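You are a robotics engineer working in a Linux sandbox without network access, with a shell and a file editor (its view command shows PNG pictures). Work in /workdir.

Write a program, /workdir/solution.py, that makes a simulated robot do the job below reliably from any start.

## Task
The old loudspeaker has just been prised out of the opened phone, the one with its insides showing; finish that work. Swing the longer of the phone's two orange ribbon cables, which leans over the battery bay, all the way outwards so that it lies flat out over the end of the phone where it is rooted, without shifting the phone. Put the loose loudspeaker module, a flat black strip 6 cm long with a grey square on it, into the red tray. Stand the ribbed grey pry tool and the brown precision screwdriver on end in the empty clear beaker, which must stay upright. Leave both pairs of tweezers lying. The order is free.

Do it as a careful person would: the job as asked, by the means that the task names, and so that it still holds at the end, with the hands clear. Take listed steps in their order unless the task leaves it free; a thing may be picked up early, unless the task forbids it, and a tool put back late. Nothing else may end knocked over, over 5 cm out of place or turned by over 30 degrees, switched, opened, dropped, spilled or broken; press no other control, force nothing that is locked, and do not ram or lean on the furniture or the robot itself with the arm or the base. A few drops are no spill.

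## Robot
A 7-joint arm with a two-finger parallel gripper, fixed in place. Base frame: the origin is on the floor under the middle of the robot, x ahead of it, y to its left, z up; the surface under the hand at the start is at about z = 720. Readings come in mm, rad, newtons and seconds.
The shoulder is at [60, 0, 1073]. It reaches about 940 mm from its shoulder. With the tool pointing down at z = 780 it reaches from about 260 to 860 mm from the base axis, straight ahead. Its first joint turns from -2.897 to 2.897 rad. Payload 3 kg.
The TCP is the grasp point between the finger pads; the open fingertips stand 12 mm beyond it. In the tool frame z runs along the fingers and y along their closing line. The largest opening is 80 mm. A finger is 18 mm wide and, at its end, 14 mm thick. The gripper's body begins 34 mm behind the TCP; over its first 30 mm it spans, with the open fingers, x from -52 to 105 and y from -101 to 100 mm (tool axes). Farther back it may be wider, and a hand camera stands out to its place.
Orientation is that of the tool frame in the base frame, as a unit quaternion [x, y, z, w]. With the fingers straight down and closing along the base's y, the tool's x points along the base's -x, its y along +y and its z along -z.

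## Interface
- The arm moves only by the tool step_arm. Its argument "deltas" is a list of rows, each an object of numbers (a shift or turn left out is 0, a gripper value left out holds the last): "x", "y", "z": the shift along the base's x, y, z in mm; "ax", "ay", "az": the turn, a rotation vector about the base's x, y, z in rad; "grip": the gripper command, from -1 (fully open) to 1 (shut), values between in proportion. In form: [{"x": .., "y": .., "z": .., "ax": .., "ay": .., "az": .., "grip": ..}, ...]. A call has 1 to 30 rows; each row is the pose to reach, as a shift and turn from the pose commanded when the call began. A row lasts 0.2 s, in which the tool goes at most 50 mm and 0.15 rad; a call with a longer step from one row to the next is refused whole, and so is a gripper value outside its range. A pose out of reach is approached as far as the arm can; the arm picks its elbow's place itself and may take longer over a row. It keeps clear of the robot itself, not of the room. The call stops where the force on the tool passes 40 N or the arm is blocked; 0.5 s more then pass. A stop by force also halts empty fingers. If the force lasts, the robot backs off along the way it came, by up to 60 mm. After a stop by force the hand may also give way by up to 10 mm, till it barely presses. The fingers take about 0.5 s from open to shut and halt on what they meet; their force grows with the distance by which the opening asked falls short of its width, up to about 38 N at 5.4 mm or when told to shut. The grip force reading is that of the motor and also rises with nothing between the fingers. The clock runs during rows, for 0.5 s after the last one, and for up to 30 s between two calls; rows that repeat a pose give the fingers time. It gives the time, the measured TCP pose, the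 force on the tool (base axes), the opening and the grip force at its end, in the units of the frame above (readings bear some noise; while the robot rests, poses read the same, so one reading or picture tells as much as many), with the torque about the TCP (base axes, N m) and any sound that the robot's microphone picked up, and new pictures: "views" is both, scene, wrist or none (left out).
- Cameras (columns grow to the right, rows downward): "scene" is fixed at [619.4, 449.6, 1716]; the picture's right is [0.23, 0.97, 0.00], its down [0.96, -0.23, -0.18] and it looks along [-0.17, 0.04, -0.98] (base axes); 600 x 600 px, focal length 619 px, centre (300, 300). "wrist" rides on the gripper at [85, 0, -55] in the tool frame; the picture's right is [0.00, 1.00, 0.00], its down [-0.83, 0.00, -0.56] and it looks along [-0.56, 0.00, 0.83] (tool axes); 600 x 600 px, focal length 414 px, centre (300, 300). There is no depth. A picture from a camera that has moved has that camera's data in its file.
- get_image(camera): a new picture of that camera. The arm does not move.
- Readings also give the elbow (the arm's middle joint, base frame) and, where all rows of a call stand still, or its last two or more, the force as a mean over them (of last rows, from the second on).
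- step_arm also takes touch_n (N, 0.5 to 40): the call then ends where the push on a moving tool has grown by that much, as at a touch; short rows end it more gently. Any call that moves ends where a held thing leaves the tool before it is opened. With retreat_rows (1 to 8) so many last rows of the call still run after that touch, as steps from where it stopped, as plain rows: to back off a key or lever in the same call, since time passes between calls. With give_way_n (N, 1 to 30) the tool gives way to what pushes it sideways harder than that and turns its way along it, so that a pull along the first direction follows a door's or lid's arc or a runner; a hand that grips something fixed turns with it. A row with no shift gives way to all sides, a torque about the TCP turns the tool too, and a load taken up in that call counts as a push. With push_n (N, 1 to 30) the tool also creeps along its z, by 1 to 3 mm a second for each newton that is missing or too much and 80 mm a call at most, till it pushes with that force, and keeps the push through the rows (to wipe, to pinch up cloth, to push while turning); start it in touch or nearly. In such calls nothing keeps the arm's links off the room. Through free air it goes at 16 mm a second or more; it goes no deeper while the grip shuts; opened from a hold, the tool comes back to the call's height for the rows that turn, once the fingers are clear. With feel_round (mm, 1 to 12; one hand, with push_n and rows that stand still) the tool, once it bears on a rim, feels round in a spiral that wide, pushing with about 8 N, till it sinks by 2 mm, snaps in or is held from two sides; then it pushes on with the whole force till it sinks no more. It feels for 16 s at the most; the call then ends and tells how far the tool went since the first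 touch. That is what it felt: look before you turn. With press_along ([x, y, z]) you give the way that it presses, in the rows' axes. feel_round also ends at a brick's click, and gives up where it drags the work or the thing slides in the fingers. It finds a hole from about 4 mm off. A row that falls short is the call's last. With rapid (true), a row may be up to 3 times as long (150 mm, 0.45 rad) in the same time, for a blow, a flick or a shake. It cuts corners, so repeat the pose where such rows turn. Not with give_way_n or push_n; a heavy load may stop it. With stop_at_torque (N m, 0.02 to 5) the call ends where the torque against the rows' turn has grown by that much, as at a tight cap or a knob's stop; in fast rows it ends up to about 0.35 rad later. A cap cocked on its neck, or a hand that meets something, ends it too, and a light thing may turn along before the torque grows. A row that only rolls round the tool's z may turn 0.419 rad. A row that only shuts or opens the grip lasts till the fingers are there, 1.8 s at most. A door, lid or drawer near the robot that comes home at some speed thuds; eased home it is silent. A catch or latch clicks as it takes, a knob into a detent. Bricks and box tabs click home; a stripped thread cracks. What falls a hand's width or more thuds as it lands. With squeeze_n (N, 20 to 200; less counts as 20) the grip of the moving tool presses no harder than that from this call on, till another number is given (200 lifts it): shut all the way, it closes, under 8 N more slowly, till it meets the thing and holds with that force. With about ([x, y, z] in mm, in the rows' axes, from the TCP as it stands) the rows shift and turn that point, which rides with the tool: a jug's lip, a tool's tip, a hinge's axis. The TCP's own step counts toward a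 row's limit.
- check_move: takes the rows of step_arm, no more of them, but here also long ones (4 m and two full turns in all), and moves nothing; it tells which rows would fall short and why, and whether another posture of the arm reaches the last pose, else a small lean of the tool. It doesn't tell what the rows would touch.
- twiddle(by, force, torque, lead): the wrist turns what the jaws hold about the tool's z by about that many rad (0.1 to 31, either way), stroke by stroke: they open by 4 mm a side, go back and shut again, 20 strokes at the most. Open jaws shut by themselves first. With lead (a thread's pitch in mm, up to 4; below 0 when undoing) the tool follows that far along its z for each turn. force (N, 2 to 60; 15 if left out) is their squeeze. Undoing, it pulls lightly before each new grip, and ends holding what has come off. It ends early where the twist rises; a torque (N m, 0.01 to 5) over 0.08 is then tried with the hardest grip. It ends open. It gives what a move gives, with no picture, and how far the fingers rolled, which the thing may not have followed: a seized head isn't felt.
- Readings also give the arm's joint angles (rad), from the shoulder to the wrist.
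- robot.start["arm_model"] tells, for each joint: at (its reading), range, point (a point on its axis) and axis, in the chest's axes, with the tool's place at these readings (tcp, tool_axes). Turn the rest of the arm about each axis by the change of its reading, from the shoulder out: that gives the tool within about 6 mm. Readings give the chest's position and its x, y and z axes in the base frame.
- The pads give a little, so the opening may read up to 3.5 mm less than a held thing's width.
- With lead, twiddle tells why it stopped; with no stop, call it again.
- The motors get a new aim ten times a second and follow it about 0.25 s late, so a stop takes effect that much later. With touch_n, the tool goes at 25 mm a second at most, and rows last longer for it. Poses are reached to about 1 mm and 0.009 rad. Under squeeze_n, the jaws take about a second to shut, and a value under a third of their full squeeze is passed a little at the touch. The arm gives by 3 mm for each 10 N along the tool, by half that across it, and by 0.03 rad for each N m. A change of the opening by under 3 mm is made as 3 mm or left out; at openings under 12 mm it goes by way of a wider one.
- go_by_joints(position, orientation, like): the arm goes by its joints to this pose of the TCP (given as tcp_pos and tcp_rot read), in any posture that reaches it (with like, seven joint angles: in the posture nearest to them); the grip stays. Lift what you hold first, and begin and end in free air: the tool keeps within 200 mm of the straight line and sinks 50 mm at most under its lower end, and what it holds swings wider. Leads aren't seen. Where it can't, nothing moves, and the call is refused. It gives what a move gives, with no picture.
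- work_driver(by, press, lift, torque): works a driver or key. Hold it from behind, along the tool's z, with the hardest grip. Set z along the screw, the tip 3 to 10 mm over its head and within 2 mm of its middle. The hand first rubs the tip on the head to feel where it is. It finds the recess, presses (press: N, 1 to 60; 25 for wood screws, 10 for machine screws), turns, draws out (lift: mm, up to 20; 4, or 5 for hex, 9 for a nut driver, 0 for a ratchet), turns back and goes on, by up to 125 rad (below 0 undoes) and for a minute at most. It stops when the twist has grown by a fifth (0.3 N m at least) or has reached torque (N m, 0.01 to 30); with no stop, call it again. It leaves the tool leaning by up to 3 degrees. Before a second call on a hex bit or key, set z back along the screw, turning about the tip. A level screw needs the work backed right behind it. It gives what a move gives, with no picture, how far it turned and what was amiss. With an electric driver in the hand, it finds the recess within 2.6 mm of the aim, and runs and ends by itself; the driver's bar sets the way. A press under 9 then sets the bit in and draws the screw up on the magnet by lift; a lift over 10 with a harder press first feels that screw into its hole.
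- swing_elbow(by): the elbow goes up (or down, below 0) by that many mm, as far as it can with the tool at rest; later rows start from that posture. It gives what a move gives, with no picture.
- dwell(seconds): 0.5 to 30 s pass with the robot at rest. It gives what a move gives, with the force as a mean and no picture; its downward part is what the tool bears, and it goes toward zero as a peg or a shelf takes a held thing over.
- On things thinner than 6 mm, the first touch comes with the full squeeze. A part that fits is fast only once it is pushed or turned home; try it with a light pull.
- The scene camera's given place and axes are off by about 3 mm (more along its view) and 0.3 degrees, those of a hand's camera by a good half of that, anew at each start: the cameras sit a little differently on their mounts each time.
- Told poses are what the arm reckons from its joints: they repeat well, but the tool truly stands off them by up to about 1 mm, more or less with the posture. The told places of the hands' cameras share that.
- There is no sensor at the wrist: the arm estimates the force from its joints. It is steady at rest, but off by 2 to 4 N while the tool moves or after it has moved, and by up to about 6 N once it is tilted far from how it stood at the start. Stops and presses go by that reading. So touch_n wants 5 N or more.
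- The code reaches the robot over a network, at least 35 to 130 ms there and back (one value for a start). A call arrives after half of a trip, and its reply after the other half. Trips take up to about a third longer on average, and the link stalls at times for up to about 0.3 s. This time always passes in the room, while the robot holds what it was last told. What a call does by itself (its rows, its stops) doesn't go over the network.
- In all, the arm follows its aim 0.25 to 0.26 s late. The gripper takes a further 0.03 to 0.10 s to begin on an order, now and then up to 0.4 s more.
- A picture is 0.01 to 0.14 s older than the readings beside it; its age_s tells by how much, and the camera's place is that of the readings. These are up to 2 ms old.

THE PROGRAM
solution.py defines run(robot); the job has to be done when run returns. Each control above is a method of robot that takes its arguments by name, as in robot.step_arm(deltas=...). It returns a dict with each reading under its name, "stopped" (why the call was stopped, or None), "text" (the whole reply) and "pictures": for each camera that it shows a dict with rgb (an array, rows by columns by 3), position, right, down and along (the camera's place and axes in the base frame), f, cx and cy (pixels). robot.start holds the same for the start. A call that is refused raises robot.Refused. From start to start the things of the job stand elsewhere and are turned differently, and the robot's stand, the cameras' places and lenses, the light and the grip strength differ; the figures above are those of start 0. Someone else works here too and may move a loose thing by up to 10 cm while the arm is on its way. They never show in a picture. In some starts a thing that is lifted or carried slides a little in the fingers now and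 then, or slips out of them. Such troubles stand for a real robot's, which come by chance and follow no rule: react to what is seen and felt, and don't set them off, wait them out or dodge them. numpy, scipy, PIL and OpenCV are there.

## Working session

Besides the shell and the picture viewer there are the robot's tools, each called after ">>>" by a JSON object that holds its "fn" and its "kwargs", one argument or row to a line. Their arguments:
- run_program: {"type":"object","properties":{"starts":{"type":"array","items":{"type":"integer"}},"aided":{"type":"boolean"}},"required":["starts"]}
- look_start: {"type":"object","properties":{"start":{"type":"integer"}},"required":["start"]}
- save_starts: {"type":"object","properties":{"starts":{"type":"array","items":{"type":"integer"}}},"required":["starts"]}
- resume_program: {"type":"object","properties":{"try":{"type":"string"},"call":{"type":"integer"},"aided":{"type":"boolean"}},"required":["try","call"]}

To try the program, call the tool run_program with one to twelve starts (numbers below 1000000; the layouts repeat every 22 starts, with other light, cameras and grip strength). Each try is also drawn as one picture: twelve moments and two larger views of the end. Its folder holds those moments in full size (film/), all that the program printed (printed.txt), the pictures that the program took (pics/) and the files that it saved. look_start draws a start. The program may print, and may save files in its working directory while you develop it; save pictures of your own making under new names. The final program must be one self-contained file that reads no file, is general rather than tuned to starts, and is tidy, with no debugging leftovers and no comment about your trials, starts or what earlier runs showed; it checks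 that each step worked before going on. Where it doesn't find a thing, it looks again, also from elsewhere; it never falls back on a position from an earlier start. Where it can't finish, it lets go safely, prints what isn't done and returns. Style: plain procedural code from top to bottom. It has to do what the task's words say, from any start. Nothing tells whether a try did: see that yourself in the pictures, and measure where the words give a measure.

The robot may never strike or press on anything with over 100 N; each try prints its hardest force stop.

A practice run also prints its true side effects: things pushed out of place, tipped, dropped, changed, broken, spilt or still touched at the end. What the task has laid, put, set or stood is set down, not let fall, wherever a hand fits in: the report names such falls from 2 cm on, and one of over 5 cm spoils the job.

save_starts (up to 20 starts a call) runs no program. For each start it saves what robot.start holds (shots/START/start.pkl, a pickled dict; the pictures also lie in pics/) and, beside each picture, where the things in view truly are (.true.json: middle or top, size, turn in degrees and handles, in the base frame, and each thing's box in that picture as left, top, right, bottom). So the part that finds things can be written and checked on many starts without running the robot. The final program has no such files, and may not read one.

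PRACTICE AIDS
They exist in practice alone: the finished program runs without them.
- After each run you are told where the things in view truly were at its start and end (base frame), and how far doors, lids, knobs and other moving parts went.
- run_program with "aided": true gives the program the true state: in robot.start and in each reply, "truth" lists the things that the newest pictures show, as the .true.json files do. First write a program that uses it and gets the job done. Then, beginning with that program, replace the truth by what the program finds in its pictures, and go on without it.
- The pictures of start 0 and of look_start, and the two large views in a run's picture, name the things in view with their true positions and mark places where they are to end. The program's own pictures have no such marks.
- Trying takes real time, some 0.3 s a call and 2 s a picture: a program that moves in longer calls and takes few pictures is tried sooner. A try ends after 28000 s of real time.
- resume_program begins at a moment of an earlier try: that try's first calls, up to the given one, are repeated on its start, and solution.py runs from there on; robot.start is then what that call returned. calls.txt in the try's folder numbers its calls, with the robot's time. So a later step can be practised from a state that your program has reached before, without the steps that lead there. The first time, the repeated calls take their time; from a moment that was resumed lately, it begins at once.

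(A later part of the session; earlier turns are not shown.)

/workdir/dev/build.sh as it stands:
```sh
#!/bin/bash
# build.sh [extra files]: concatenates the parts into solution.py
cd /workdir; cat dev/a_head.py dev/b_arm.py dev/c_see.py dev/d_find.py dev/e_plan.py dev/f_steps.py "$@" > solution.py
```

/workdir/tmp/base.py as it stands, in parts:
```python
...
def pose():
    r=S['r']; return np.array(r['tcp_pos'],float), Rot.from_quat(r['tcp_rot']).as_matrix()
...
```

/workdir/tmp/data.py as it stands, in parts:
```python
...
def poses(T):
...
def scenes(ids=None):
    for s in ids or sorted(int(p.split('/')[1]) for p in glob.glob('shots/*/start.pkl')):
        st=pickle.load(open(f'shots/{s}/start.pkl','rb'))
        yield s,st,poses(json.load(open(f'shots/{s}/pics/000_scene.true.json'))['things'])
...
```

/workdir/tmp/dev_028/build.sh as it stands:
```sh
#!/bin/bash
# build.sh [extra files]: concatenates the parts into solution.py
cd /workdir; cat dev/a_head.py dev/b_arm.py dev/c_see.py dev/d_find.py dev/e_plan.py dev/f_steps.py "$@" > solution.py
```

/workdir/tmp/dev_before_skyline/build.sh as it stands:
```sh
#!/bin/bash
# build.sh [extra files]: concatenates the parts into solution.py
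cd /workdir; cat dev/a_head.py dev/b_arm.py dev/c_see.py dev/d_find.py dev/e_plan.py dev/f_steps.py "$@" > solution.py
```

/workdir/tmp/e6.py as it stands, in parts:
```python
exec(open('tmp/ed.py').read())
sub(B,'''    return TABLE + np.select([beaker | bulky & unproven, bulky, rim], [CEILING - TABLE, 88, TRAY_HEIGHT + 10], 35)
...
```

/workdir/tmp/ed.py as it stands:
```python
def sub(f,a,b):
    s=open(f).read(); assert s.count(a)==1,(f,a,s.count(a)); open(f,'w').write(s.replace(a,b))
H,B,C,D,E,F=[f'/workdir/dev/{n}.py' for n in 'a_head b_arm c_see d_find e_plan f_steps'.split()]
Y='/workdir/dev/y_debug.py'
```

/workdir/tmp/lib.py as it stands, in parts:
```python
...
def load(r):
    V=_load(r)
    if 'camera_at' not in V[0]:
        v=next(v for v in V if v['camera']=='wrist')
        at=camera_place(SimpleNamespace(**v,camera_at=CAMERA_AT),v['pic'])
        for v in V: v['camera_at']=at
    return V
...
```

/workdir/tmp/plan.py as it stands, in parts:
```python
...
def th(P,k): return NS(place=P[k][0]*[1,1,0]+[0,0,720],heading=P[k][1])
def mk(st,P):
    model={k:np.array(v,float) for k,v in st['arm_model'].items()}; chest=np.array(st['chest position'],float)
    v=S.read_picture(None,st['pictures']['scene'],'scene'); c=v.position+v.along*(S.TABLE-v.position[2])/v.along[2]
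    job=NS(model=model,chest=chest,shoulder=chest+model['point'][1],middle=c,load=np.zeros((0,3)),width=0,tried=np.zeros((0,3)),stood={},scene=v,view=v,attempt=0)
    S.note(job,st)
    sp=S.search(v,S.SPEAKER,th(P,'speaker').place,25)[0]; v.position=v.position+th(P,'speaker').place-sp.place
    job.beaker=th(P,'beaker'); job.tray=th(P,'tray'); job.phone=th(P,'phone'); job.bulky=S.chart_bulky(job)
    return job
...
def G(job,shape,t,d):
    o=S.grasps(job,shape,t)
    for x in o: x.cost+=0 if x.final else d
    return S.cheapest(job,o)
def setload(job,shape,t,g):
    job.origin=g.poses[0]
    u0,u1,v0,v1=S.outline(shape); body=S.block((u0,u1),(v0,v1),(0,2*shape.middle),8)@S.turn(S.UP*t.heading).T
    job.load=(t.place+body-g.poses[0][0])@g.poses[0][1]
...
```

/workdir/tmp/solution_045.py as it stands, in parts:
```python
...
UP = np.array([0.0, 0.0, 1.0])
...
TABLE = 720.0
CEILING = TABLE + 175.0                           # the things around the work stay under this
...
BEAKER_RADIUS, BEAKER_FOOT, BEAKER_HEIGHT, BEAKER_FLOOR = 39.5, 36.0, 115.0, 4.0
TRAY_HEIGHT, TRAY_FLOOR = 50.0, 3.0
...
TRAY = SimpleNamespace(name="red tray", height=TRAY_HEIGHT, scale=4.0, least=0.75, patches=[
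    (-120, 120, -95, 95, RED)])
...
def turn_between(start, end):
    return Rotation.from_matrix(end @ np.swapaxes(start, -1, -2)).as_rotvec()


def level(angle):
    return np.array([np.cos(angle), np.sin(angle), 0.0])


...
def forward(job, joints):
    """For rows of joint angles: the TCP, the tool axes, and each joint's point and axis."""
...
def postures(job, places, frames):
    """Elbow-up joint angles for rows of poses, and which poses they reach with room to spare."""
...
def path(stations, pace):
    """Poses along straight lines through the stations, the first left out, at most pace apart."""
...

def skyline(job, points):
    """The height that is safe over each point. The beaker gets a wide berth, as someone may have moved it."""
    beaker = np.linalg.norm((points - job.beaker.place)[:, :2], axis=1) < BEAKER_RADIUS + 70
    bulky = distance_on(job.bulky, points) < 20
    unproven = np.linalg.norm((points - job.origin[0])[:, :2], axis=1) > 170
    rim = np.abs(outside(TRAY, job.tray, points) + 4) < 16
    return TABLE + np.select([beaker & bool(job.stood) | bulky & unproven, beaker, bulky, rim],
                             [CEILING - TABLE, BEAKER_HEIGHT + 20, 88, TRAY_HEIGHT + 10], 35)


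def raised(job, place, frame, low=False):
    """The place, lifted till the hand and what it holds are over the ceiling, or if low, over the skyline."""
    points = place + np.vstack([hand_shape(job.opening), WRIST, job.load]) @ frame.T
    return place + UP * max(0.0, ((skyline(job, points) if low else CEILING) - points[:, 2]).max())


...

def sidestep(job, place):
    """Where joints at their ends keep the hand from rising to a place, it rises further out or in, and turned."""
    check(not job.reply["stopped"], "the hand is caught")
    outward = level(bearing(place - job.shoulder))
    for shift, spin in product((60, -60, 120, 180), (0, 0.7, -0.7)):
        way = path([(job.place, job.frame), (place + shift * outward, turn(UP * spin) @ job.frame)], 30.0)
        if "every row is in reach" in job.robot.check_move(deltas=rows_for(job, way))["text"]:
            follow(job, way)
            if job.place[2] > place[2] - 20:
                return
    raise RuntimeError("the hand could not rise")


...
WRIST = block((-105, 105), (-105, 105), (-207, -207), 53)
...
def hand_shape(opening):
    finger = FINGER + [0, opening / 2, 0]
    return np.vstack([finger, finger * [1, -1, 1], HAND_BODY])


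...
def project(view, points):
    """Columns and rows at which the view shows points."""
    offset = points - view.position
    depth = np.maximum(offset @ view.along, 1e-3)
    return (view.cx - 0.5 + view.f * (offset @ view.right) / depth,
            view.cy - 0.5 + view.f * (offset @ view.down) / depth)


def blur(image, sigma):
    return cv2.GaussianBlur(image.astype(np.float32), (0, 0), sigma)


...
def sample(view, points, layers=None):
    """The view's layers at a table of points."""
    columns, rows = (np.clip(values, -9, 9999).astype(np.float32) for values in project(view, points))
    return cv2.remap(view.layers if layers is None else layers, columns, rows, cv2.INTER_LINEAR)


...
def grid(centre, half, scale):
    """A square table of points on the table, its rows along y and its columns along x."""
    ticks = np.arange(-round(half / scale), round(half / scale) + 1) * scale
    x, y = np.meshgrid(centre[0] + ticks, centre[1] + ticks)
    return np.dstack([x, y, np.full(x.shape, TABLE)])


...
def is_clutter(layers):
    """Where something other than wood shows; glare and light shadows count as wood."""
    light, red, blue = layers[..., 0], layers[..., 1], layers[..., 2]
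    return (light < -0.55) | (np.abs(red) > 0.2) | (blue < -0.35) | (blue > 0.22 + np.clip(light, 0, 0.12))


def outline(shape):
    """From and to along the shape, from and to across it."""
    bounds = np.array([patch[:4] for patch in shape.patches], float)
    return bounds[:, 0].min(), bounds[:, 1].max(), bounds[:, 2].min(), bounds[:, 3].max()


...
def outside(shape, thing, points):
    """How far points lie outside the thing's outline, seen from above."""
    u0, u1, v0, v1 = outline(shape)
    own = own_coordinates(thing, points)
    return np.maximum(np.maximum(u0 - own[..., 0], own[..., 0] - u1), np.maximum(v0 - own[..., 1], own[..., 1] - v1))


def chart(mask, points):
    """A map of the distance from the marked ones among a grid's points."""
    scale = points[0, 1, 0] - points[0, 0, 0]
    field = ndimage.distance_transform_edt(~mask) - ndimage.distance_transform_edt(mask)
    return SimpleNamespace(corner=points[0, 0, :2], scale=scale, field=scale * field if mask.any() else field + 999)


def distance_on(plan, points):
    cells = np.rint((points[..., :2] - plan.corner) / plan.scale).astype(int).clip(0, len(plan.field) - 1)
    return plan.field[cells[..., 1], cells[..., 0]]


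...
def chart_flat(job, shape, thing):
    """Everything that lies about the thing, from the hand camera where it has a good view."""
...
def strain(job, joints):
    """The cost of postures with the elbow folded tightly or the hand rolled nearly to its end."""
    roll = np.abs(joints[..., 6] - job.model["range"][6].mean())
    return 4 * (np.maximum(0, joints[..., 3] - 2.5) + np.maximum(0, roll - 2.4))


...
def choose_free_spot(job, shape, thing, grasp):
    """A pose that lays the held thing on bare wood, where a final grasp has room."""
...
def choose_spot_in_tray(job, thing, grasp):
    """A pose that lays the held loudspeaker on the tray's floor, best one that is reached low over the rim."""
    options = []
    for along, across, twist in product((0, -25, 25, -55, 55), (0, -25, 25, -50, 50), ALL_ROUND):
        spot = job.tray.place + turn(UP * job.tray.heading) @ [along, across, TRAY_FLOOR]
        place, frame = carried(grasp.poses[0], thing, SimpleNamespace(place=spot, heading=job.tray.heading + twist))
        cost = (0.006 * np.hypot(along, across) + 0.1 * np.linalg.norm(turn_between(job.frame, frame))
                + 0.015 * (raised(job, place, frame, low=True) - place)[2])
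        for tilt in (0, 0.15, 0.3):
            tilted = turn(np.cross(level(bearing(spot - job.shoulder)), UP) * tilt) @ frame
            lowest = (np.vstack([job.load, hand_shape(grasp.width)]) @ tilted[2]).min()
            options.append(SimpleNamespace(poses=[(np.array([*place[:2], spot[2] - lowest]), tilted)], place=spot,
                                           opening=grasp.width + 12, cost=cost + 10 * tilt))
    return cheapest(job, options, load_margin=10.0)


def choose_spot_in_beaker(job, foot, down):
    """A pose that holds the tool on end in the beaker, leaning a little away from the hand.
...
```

>>> {"fn": "run_program", "kwargs": {
  "starts": [4,18,5],
  "aided": true
}}

```text
start 4: the program ran to its end; ended at 50 s after 23 calls; force stops 0; side effects: old loudspeaker module was let fall 4 cm into its place; picture: runs/047_start4/film.png
truly, at the start (base frame, mm): wide orange flat cable middle [421.0, 400.0, 734.0], turned to 158.0 degrees (shut 0.0, open 180.0); old loudspeaker module middle [537.0, 450.0, 722.0], turned -90.0 degrees; red job tray middle [661.0, 235.0, 745.0], turned 94.0 degrees; ribbed pry tool middle [401.0, 635.0, 724.0], turned 171.0 degrees; clear water beaker middle [627.0, 497.0, 778.0], turned -66.0 degrees; precision screwdriver middle [439.0, 594.0, 726.0], turned -37.0 degrees; wide cable plug middle [424.0, 453.0, 764.0], turned to -11.0 degrees (shut -25.0, open 1.0); wide cable middle middle [423.0, 428.0, 747.0], turned to -7.1 degrees (shut -25.0, open 1.0); short brown flat cable middle [371.0, 406.0, 723.0], turned to -0.0 degrees (shut 0.0, open 100.0); opened phone middle [396.0, 433.0, 724.0], turned -92.0 degrees; fine tweezer leaf middle [385.0, 568.0, 724.0], turned to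 8.2 degrees (shut 0.0, open 8.0); fine tweezers middle [393.0, 575.0, 724.0], turned 1.0 degrees; perforated tweezer leaf middle [391.0, 607.0, 726.0], turned to 1.7 degrees (shut 0.0, open 2.0); perforated tweezers middle [383.0, 612.0, 723.0], turned 147.0 degrees; swivel cap middle [485.0, 558.0, 728.0], turned to 0.0 degrees (shut 0.0, open 360.0); front camera module middle [480.0, 406.0, 722.0], turned -57.0 degrees
truly, at the end (base frame, mm): wide orange flat cable middle [421.0, 400.0, 734.0], turned to 158.0 degrees (shut 0.0, open 180.0); old loudspeaker module middle [661.0, 235.0, 726.0], turned -145.0 degrees; red job tray middle [661.0, 235.0, 745.0], turned 94.0 degrees; ribbed pry tool middle [401.0, 635.0, 724.0], turned 171.0 degrees; clear water beaker middle [627.0, 497.0, 778.0], turned -66.0 degrees; precision screwdriver middle [439.0, 594.0, 726.0], turned -37.0 degrees; ports drawer middle [599.0, 67.0, 839.0], slid to 0.0 (shut 0.0, open 105.0); brackets drawer middle [599.0, 67.0, 788.0], slid to 0.0 (shut 0.0, open 105.0); scrap drawer middle [599.0, 67.0, 737.0], slid to 0.0 (shut 0.0, open 105.0); old phone battery pull tab middle [487.0, 256.0, 722.0], turned to -9.0 degrees (shut -9.0, open 180.0); old phone battery middle [458.0, 284.0, 722.0], turned -136.0 degrees; small parts cabinet middle [595.0, -20.0, 798.0], turned 90.0 degrees; trays drawer middle [599.0, -20.0, 788.0], slid to 0.0 (shut 0.0, open 105.0); teal phone middle [785.0, 440.0, 724.0], turned -94.0 degrees; front camera module middle [480.0, 406.0, 722.0], turned -57.0 degrees; screws drawer middle [599.0, -20.0, 737.0], slid to 0.0 (shut 0.0, open 105.0)
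truly, parts that move: wide orange flat cable turns from 0 (shut) to 180 (open) degrees: 158 at the start, 158 to 158 on the way, 158 at the end; wide cable plug turns from -25 (shut) to 1 (open) degrees: -11 at the start, -11 to -11 on the way, -11 at the end; wide cable middle turns from -25 (shut) to 1 (open) degrees: -7.1 at the start, -7.1 to -7.1 on the way, -7.1 at the end; short brown flat cable turns from 0 (shut) to 100 (open) degrees: -0 at the start, -0 to -0 on the way, -0 at the end; fine tweezer leaf turns from 0 (shut) to 8 (open) degrees: 8.2 at the start, 8.2 to 8.2 on the way, 8.2 at the end; perforated tweezer leaf turns from 0 (shut) to 2 (open) degrees: 1.7 at the start, 1.7 to 1.7 on the way, 1.7 at the end; swivel cap turns from 0 (shut) to 360 (open) degrees: 0 at the start, 0 to 0 on the way, 0 at the end; old phone battery pull tab turns from -9 (shut) to 180 (open) degrees: -9 at the start, -9 to -9 on the way, -9 at the end
height 52 52.32533641671705 {'name': 'old loudspeaker module', 'centre': [661.0, 236.0, 775.0], 'size': [21.0, 59.0, 3.0], 'yaw': -145.0, 'tilt': 1, 'foot_top_z': [773.0, 777.0]}
All done.

start 18: the program crashed; ended at 44 s after 16 calls; force stops 0; side effects: none; picture: runs/047_start18/film.png
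truly, at the start (base frame, mm): wide orange flat cable middle [521.0, 450.0, 734.0], turned to 158.0 degrees (shut 0.0, open 180.0); old loudspeaker module middle [637.0, 500.0, 722.0], turned -90.0 degrees; red job tray middle [771.0, 325.0, 745.0], turned 94.0 degrees; ribbed pry tool middle [501.0, 685.0, 724.0], turned 171.0 degrees; clear water beaker middle [695.0, 588.0, 778.0], turned -165.0 degrees; precision screwdriver middle [538.0, 644.0, 726.0], turned -37.0 degrees; ports drawer middle [699.0, 117.0, 839.0], slid to 0.0 (shut 0.0, open 105.0); cameras drawer middle [699.0, 30.0, 839.0], slid to 0.0 (shut 0.0, open 105.0); small parts cabinet middle [695.0, 30.0, 798.0], turned 90.0 degrees; speakers drawer middle [699.0, -57.0, 839.0], slid to 0.0 (shut 0.0, open 105.0); brackets drawer middle [699.0, 117.0, 788.0], slid to 0.0 (shut 0.0, open 105.0); trays drawer middle [699.0, 30.0, 788.0], slid to 0.0 (shut 0.0, open 105.0); motors drawer middle [699.0, -57.0, 788.0], slid to 0.0 (shut 0.0, open 105.0); scrap drawer middle [699.0, 117.0, 737.0], slid to 0.0 (shut 0.0, open 105.0); screws drawer middle [699.0, 30.0, 737.0], slid to 0.0 (shut 0.0, open 105.0); old phone battery pull tab middle [586.0, 306.0, 722.0], turned to -9.0 degrees (shut -9.0, open 180.0)
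truly, at the end (base frame, mm): old loudspeaker module middle [693.0, 444.0, 722.0], turned -77.0 degrees; red job tray middle [771.0, 325.0, 745.0], turned 94.0 degrees; ribbed pry tool middle [501.0, 685.0, 724.0], turned 171.0 degrees; clear water beaker middle [695.0, 588.0, 778.0], turned -165.0 degrees; precision screwdriver middle [538.0, 644.0, 726.0], turned -37.0 degrees; small steel bracket middle [592.0, 520.0, 720.0], turned -90.0 degrees; front camera module middle [580.0, 456.0, 722.0], turned -57.0 degrees; tiny black screw middle [604.0, 437.0, 721.0], turned -48.0 degrees; tiny black screw middle [550.0, 539.0, 721.0], turned -157.0 degrees; wide cable middle middle [523.0, 478.0, 747.0], turned to -7.1 degrees (shut -25.0, open 1.0); wide cable plug middle [524.0, 504.0, 764.0], turned to -11.0 degrees (shut -25.0, open 1.0); white pry card middle [619.0, 613.0, 720.0], turned -90.0 degrees; opened phone middle [496.0, 483.0, 724.0], turned -92.0 degrees; sim eject pin middle [567.0, 656.0, 720.0], turned -90.0 degrees; fine tweezer leaf middle [485.0, 618.0, 724.0], turned to 8.2 degrees (shut 0.0, open 8.0); old phone battery middle [558.0, 334.0, 722.0], turned -136.0 degrees
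truly, parts that move: wide orange flat cable turns from 0 (shut) to 180 (open) degrees: 158 at the start, 158 to 158 on the way, 158 at the end; ports drawer slides from 0 (shut) to 105 (open) mm: 0 at the start, 0 to 0 on the way, 0 at the end; cameras drawer slides from 0 (shut) to 105 (open) mm: 0 at the start, 0 to 0 on the way, 0 at the end; speakers drawer slides from 0 (shut) to 105 (open) mm: 0 at the start, 0 to 0 on the way, 0 at the end; brackets drawer slides from 0 (shut) to 105 (open) mm: 0 at the start, 0 to 0 on the way, 0 at the end; trays drawer slides from 0 (shut) to 105 (open) mm: 0 at the start, 0 to 0 on the way, 0 at the end; motors drawer slides from 0 (shut) to 105 (open) mm: 0 at the start, 0 to 0 on the way, 0 at the end; scrap drawer slides from 0 (shut) to 105 (open) mm: 0 at the start, 0 to 0 on the way, 0 at the end
Traceback (most recent call last):
  File "solution.py", line 1345, in run
    try: _run(robot)
         ~~~~^^^^^^^
  File "solution.py", line 1267, in run
    accomplish(job, shape, step, verify)
    ~~~~~~~~~~^^^^^^^^^^^^^^^^^^^^^^^^^^
  File "solution.py", line 1356, in accomplish
    thing, grasp = fetch(job, shape); job.flat = NOTHING
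                   ~~~~~^^^^^^^^^^^^
  File "solution.py", line 1162, in fetch
    thing = pick_up(job, shape, thing, grasp)
  File "solution.py", line 1107, in pick_up
    check(abs(job.opening - grasp.width + 1.0) < 4.5 and not job.reply["stopped"],
    ~~~~~^^^^^^^^^^^^^^^^^^^^^^^^^^^^^^^^^^^^^^^^^^^^^^^^^^^^^^^^^^^^^^^^^^^^^^^^^
  File "solution.py", line 65, in check
    raise RuntimeError(trouble)
RuntimeError: the fingers did not close on the loudspeaker

start 5: the program ran to its end; ended at 99 s after 44 calls; force stops 0; side effects: speaker was dropped, not set down; old loudspeaker module was let fall 6 cm into its place; picture: runs/047_start5/film.png
truly, at the start (base frame, mm): wide orange flat cable middle [371.0, 450.0, 734.0], turned to 158.0 degrees (shut 0.0, open 180.0); old loudspeaker module middle [487.0, 500.0, 722.0], turned -90.0 degrees; red job tray middle [585.0, 330.0, 745.0], turned -90.0 degrees; ribbed pry tool middle [351.0, 685.0, 724.0], turned 171.0 degrees; clear water beaker middle [516.0, 551.0, 778.0], turned -178.0 degrees; precision screwdriver middle [388.0, 644.0, 726.0], turned -37.0 degrees; wide cable plug middle [374.0, 504.0, 764.0], turned to -11.0 degrees (shut -25.0, open 1.0); wide cable middle middle [373.0, 478.0, 747.0], turned to -7.1 degrees (shut -25.0, open 1.0); short brown flat cable middle [321.0, 456.0, 723.0], turned to -0.0 degrees (shut 0.0, open 100.0); opened phone middle [346.0, 483.0, 724.0], turned -92.0 degrees; old phone battery middle [408.0, 334.0, 722.0], turned -136.0 degrees; old phone battery lead middle [430.0, 385.0, 723.0], turned to -0.1 degrees (shut -10.0, open 170.0)
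truly, at the end (base frame, mm): wide orange flat cable middle [371.0, 450.0, 732.0], turned to 164.4 degrees (shut 0.0, open 180.0); old loudspeaker module middle [584.0, 330.0, 726.0], turned -31.0 degrees; red job tray middle [585.0, 330.0, 745.0], turned -90.0 degrees; ribbed pry tool middle [351.0, 685.0, 724.0], turned 171.0 degrees; clear water beaker middle [606.0, 561.0, 778.0], turned -177.0 degrees; precision screwdriver middle [388.0, 644.0, 726.0], turned -37.0 degrees; ports drawer middle [549.0, 117.0, 839.0], slid to 0.0 (shut 0.0, open 105.0); old phone battery pull tab middle [436.0, 306.0, 722.0], turned to -9.0 degrees (shut -9.0, open 180.0); brackets drawer middle [549.0, 117.0, 788.0], slid to 0.0 (shut 0.0, open 105.0); old phone battery lead middle [430.0, 385.0, 723.0], turned to -0.1 degrees (shut -10.0, open 170.0); old phone battery middle [408.0, 334.0, 722.0], turned -136.0 degrees; scrap drawer middle [549.0, 117.0, 737.0], slid to 0.0 (shut 0.0, open 105.0); teal phone middle [735.0, 490.0, 724.0], turned -94.0 degrees; small steel bracket middle [442.0, 520.0, 720.0], turned -90.0 degrees; cameras drawer middle [549.0, 30.0, 839.0], slid to 0.0 (shut 0.0, open 105.0); wide cable middle middle [372.0, 481.0, 740.0], turned to 1.0 degrees (shut -25.0, open 1.0)
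truly, parts that move: wide orange flat cable turns from 0 (shut) to 180 (open) degrees: 158 at the start, 158 to 164.4 on the way, 164.4 at the end; wide cable plug turns from -25 (shut) to 1 (open) degrees: -11 at the start, -11 to -10.8 on the way, -10.8 at the end; wide cable middle turns from -25 (shut) to 1 (open) degrees: -7.1 at the start, -7.1 to 1 on the way, 1 at the end; short brown flat cable turns from 0 (shut) to 100 (open) degrees: -0 at the start, -0 to -0 on the way, -0 at the end; old phone battery lead turns from -10 (shut) to 170 (open) degrees: -0.1 at the start, -0.1 to -0.1 on the way, -0.1 at the end; old phone battery pull tab turns from -9 (shut) to 180 (open) degrees: -9 at the start, -9 to -9 on the way, -9 at the end; ports drawer slides from 0 (shut) to 105 (open) mm: 0 at the start, 0 to 0 on the way, 0 at the end; swivel cap turns from 0 (shut) to 360 (open) degrees: 0 at the start, 0 to 0 on the way, 0 at the end
height 66 65.86826225382276 {'name': 'old loudspeaker module', 'centre': [584.0, 329.0, 788.0], 'size': [21.0, 59.0, 3.0], 'yaw': -30.0, 'tilt': 0, 'foot_top_z': [786.0, 790.0]}
All done.
```

```bash
cd /workdir && cp -r dev tmp/dev_045 && cat > tmp/e7.py <<'EOF'
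exec(open('tmp/ed.py').read())
s=open(B).read()
a,b=s.index('def skyline('),s.index('def sidestep(')
s=s[:a]+'''def raised(job, place, frame):
    """The place, lifted till the hand and what it holds are over the ceiling."""
    points = place + np.vstack([hand_shape(job.opening), WRIST, job.load]) @ frame.T
    return place + UP * max(0.0, CEILING - points[:, 2].min())


def skimming(job, places, frames, thinning=1):
    """The places, each at the least height at which the hand and its load clear what stands on the table.

    Someone may have moved the beaker, so it gets a wide berth, except by parts that are drawing away from it.
    """
    own = np.vstack([hand_shape(job.opening), WRIST, job.load])[::thinning]
    now = job.place + own @ job.frame.T - job.beaker.place
    berth = np.where(now[:, 2] < BEAKER_HEIGHT, np.linalg.norm(now[:, :2], axis=1) - BEAKER_RADIUS - 2, 99).clip(1, 70)
    points = places[..., None, :] + own @ np.swapaxes(frames, -1, -2)
    beaker = np.linalg.norm((points - job.beaker.place)[..., :2], axis=-1) < BEAKER_RADIUS + berth
    bulky = distance_on(job.bulky, points) < 20
    unproven = np.linalg.norm((points - job.origin[0])[..., :2], axis=-1) > 170
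    rim = np.abs(outside(TRAY, job.tray, points) - 8) < 24
    skyline = np.select([beaker & bool(job.stood) | bulky & unproven, beaker, bulky, rim & (own[:, 2] < -33), rim],
                        [CEILING - TABLE, BEAKER_HEIGHT + 20, 88, TRAY_HEIGHT + 12, TRAY_HEIGHT + 5], 30)
    return places + UP * (TABLE + skyline - points[..., 2]).max(-1)[..., None]


def dogleg(job, place, goal, corner, early, shares):
    """Places and frames on a way with its corner at share one half, by when a part of the hand's turn is done."""
    frames = forward(job, job.joints + np.outer(np.interp(shares, (0, 0.5, 1), (0, early, 1)), goal - job.joints))[1]
    first, second = np.minimum(2 * shares, 1)[:, None], np.maximum(2 * shares - 1, 0)[:, None]
    return job.place + first * (corner - job.place) + second * (place - corner), frames


def carrying_route(job, place, frame, goal):
    """Poses of the way on which a fall of the held thing would do least harm: short, low and over bare wood."""
    clutter = blur(is_clutter(job.scene.layers), 12)
    corners = grid((job.place + place) / 2, 250, 50.0).reshape(-1, 1, 3)
    options = []
    for early in (0, 0.5, 1):
        places, frames = dogleg(job, place, goal, corners, early, np.linspace(0, 1, 25))
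        places = skimming(job, places, frames, thinning=11)
        middles = places + frames @ job.load.mean(0)
        heights = middles[..., 2:] - TABLE
        harm = 1 + (heights[..., 0] / 40) ** 2 + 6 * sample(job.scene, middles - heights * UP, clutter)
        turns = np.linalg.norm(turn_between(frames[:-1], frames[1:]), axis=1) / 0.11
        rows = np.maximum(np.linalg.norm(np.diff(places, axis=1), axis=2) / 24, turns)
        costs = (rows * np.maximum(harm[:, 1:], harm[:, :-1])).sum(1)
        for k in costs.argsort()[:8]:
            joints, reached = postures(job, places[k], frames)
            trouble = 50 * (~reached).sum() + 3 * strain(job, joints).sum() + 99 * np.any(np.diff(joints, axis=0) ** 2 > 4)
            counts = np.ceil(np.maximum(np.linalg.norm(np.diff(places[k, ::12, :2], axis=0), axis=1) / 24,
                                        turns.reshape(2, -1).sum(1)) + 0.01).cumsum()
            options.append((costs[k] + trouble, corners[k], early,
                            np.interp(np.arange(counts[1] + 1), (0, *counts), (0, 0.5, 1))))
    places, frames = dogleg(job, place, goal, *min(options, key=lambda option: option[0])[1:])
    frames[0], frames[-1] = job.frame, frame
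    places[:, 2] = ndimage.maximum_filter1d(skimming(job, places, frames)[:, 2], 3)
    places[-1, 2] = max(places[-1, 2], place[2])
    return list(zip(places, frames))


def route(job, place, frame):
    """Poses from above the hand to above a pose, and the joint angles at the end."""
    goal = postures(job, (place if job.width else raised(job, place, frame))[None], frame[None])[0][0]
    if job.width:
        return carrying_route(job, place, frame, goal), goal
    count = int(np.abs(goal - job.joints).max() / 0.2) + 2
    between = list(zip(*forward(job, np.linspace(job.joints, goal, count))[:2]))[1:-1]
    return [(raised(job, *pose), pose[1]) for pose in [(job.place, job.frame), *between, (place, frame)]], goal


'''+s[b:]
open(B,'w').write(s)
sub(E,'0.015 * (raised(job, place, frame, low=True) - place)[2])','0.015 * (skimming(job, place, frame, thinning=3) - place)[2])')
EOF
python3 tmp/e7.py; dev/build.sh; cat > tmp/routes3.py <<'EOF'
import sys; sys.path.insert(0,'tmp')
from plan import *
import importlib.util
spec=importlib.util.spec_from_file_location('old','tmp/solution_045.py'); O=importlib.util.module_from_spec(spec); spec.loader.exec_module(O)
def hold(job,shape,t,g):
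    setload(job,shape,t,g); p,f=g.poses[-1]; job.origin=p,f; job.place,job.frame=p+25*S.UP,f; job.width=job.opening=g.width
    job.joints=S.postures(job,job.place[None],f[None])[0][0]
def drop(job): job.load=np.zeros((0,3)); job.width=0
tot=[]; ims=[]
def show(job,name,place,frame,im):
    res=[]
    for M,col in ((O,(0,0,255)),(S,(0,160,0))):
        t0=time.time(); way=M.route(job,place,frame)[0]; dt=time.time()-t0
        way=S.path([(job.place,job.frame),*way],38.); mid=np.array([p+f@job.load.mean(0) for p,f in way]); h=mid[:,2]-720
        ok=S.postures(job,np.array([p for p,f in way]),np.array([f for p,f in way]))[1]
        tray=(S.outside(S.TRAY,job.tray,mid)<0)&(h>58)
        res.append((len(way),(h>60).sum(),(h>100).sum(),tray.sum(),(~ok).sum()))
        c,r=S.project(job.scene,mid*[1,1,0]+[0,0,720])
        for x,y,hh in zip(c,r,h): cv2.circle(im,(int(x),int(y)),int(1+hh/45),col,1 if M is O else -1)
    tot.append((name,res)); return '%s %s>%s'%(name,*['/'.join(map(str,r)) for r in res])
for s,st,P in scenes(eval(sys.argv[1])):
    job=mk(st,P); out=[]; gone=[]; im=st['pictures']['scene']['rgb'][...,::-1].copy()
    for k,shape in (('speaker',S.SPEAKER),('driver',S.DRIVER),('pry',S.PRY)):
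      try:
        t=th(P,k); drop(job); job.flat=S.chart_flat(job,shape,t)
        pts=S.grid(t.place,390,1.5); m=job.flat.field<0
        for sh,tt in gone: m&=S.outside(sh,tt,pts)>(4 if sh is S.SPEAKER else 1.5)
        job.flat=S.chart(m,pts); gone.append((shape,t))
        g=G(job,shape,t,3); hold(job,shape,t,g)
        if not g.final:
            o=S.choose_free_spot(job,shape,t,g); d=S.turn_between(g.poses[0][1],o.poses[0][1])[2]
            out.append(show(job,'relay',o.poses[0][0]+30*S.UP,o.poses[0][1],im))
            t=NS(place=o.place,heading=t.heading+d); drop(job); g=G(job,shape,t,7); hold(job,shape,t,g)
        job.flat=S.NOTHING
        if k=='speaker': o=S.choose_spot_in_tray(job,t,g); out.append(show(job,'tray',o.poses[0][0]+30*S.UP,o.poses[0][1],im))
        else:
            p,f=g.poses[0]; down=S.level(t.heading)@f; foot=(t.place+shape.middle*S.UP-p)@f+S.outline(shape)[1]*down
            o=S.choose_spot_in_beaker(job,foot,down); out.append(show(job,k,o.poses[0][0]+45*S.UP,o.poses[0][1],im))
            a=-(o.poses[0][1]@down); a[2]=0; job.stood[k]=np.outer(np.arange(-12,33,4),a/np.linalg.norm(a))
      except RuntimeError as e: out.append(k+' FAIL')
    print(s,' | '.join(out),flush=True); ims.append(cv2.resize(im[50:550,50:550],(450,450),interpolation=cv2.INTER_AREA))
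for n in ('tray','relay','driver','pry'): print(n,np.round(np.mean([r for m,r in tot if m==n],0),1).tolist())
while len(ims)%4: ims.append(0*ims[0])
cv2.imwrite(sys.argv[2] if len(sys.argv)>2 else 'tmp/a.png',np.vstack([np.hstack(ims[i:i+4]) for i in range(0,len(ims),4)]))
EOF
(python3 tmp/routes3.py "range(0,11)" tmp/a.png > tmp/p1.txt 2>&1 & python3 tmp/routes3.py "range(11,22)" tmp/b.png > tmp/p2.txt 2>&1; wait); cat tmp/p1.txt tmp/p2.txt
```

```text
0 tray 14/11/5/3/0>10/0/0/0/0 | relay 13/0/0/0/0>9/0/0/0/0 | driver 29/22/18/0/0>26/17/11/0/0 | relay 19/4/0/0/0>16/4/0/0/0 | pry 35/25/17/0/0>31/24/16/0/0
1 tray 15/13/6/6/0>12/0/0/0/0 | relay 28/10/4/0/0>19/0/0/0/0 | driver 25/24/23/0/0>34/34/14/0/0 | relay 17/7/0/0/0>17/5/0/0/0 | pry 31/21/17/0/0>32/22/12/0/0
2 tray 21/18/11/3/0>19/0/0/0/0 | relay 10/9/0/0/0>8/5/0/0/0 | driver 23/23/21/0/0>21/16/9/0/0 | relay 15/15/12/0/0>15/11/5/0/0 | pry 24/24/22/0/0>26/26/17/0/0
3 tray 25/25/17/10/0>18/4/3/4/0 | relay 16/4/0/0/0>12/0/0/0/0 | driver 29/22/11/0/0>28/18/14/0/0 | relay 20/4/0/0/0>16/4/0/0/0 | pry 29/27/18/0/0>28/26/12/0/0
4 tray 19/18/10/6/0>24/0/0/0/0 | relay 10/3/0/0/0>9/0/0/0/0 | driver 31/19/14/0/0>22/15/9/0/0 | relay 17/5/0/0/0>16/4/0/0/0 | pry 35/26/25/0/0>25/19/11/0/0
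5 relay 17/10/7/0/0>11/0/0/0/0 | tray 17/7/0/4/0>14/0/0/2/0 | relay 26/25/17/0/0>21/0/0/0/0 | driver 24/24/20/0/0>35/32/19/0/0 | relay 22/15/12/0/0>16/6/0/0/0 | pry 35/35/28/0/0>33/33/22/0/0
6 tray 14/11/5/3/0>10/0/0/0/0 | relay 15/4/0/0/0>10/0/0/0/0 | driver 28/23/20/0/0>25/16/10/0/0 | relay 20/5/3/0/0>16/4/0/0/0 | pry 31/25/21/0/0>27/19/10/0/0
7 tray 24/22/12/4/0>25/5/0/0/0 | relay 10/9/0/0/0>7/5/0/0/0 | driver 27/27/25/0/0>20/16/9/0/0 | relay 24/9/0/0/0>19/5/0/0/0 | pry 25/25/23/0/0>26/26/12/0/0
8 tray 25/22/13/6/0>20/0/0/0/0 | relay 8/7/0/0/0>8/7/0/0/0 | driver 23/23/21/0/0>21/16/9/0/0 | relay 24/9/0/0/0>19/5/0/0/0 | pry 26/26/21/0/0>26/26/13/0/0
9 tray 23/21/9/5/0>22/0/0/0/0 | relay 10/7/0/0/0>7/0/0/0/0 | driver 19/19/17/0/0>27/27/9/0/0 | relay 19/8/6/0/0>14/5/0/0/0 | pry 29/29/14/0/0>31/29/16/0/0
10 tray 23/20/6/4/0>21/11/3/0/0 | relay 11/11/7/0/0>11/7/0/0/0 | driver 22/22/21/0/0>20/16/9/0/0 | relay 21/5/0/0/0>16/4/0/0/0 | pry 36/34/21/0/0>31/30/13/0/0
tray [[20.0, 17.1, 8.5, 4.9, 0.0], [17.7, 1.8, 0.5, 0.5, 0.0]]
relay [[17.0, 8.0, 3.0, 0.0, 0.0], [13.6, 3.5, 0.2, 0.0, 0.0]]
driver [[25.5, 22.5, 19.2, 0.0, 0.0], [25.4, 20.3, 11.1, 0.0, 0.0]]
pry [[30.5, 27.0, 20.6, 0.0, 0.0], [28.7, 25.5, 14.0, 0.0, 0.0]]
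11 tray 48/48/34/21/0>39/18/0/11/0 | relay 10/3/0/0/0>10/0/0/0/0 | driver 28/19/17/0/0>24/17/11/0/0 | relay 19/5/0/0/0>15/4/0/0/0 | pry 32/22/18/0/0>29/23/15/0/0
12 tray 18/15/7/5/0>13/0/0/0/0 | relay 10/2/0/0/0>10/0/0/0/0 | driver 32/21/20/0/0>21/14/9/0/0 | relay 17/5/0/0/0>15/4/0/0/0 | pry 35/26/24/0/0>25/19/11/0/0
13 tray 44/40/35/20/0>26/6/0/3/0 | relay 10/2/0/0/0>7/0/0/0/0 | driver 20/18/12/0/0>18/14/12/0/0 | relay 15/4/0/0/0>14/4/0/0/0 | pry 48/47/41/0/0>47/45/35/0/0
14 tray 25/21/15/8/0>16/0/0/0/0 | relay 17/4/0/0/0>15/0/0/0/0 | driver 26/24/12/0/0>25/24/13/0/0 | relay 18/4/0/0/0>17/4/0/0/0 | pry 34/33/21/0/0>29/28/11/0/0
15 tray 11/5/0/3/0>11/0/0/0/0 | relay 11/10/4/0/0>14/6/4/0/0 | driver 30/30/29/0/0>23/16/9/0/0 | relay 11/6/0/0/0>13/4/0/0/0 | pry 27/27/25/0/0>25/24/13/0/0
16 tray 27/21/13/5/0>21/0/0/2/0 | relay 15/14/12/0/0>13/10/3/0/0 | driver 25/25/24/0/0>22/21/9/0/0 | relay 19/5/0/0/0>16/4/0/0/0 | pry 34/33/20/0/0>29/27/11/0/0
17 tray 18/17/8/3/0>18/4/0/3/0 | relay 13/2/0/0/0>11/0/0/0/0 | driver 30/24/19/0/0>25/14/10/0/0 | relay 17/4/0/0/0>15/4/0/0/0 | pry 33/26/20/0/0>28/20/10/0/0
18 tray 24/21/9/6/0>18/0/0/0/0 | relay 18/8/4/0/0>9/0/0/0/0 | driver 25/20/14/0/0>27/18/10/0/0 | relay 24/9/0/0/0>21/4/0/0/0 | pry 24/24/14/0/0>36/28/16/0/0
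19 tray 25/19/14/6/0>18/0/0/2/0 | relay 10/3/0/0/0>10/0/0/0/0 | driver 30/19/18/0/0>22/15/9/0/0 | relay 19/5/0/0/0>15/4/0/0/0 | pry 34/25/19/0/0>28/23/14/0/0
20 tray 20/8/0/5/0>17/0/0/3/0 | relay 11/7/0/0/0>9/0/0/0/0 | driver 19/17/11/0/0>17/15/14/0/0 | relay 19/4/0/0/0>16/11/0/0/0 | pry 30/26/25/0/0>32/21/15/0/0
21 tray 34/30/22/14/0>29/18/7/15/0 | relay 16/3/0/0/0>9/0/0/0/0 | driver 27/22/14/0/0>26/17/10/0/0 | relay 19/4/0/0/0>17/4/0/0/0 | pry 30/22/11/0/0>28/21/15/0/0
tray [[26.7, 22.3, 14.3, 8.7, 0.0], [20.5, 4.2, 0.6, 3.5, 0.0]]
relay [[15.4, 5.1, 0.9, 0.0, 0.0], [13.2, 3.0, 0.3, 0.0, 0.0]]
driver [[26.5, 21.7, 17.3, 0.0, 0.0], [22.7, 16.8, 10.5, 0.0, 0.0]]
pry [[32.8, 28.3, 21.6, 0.0, 0.0], [30.5, 25.4, 15.1, 0.0, 0.0]]
```

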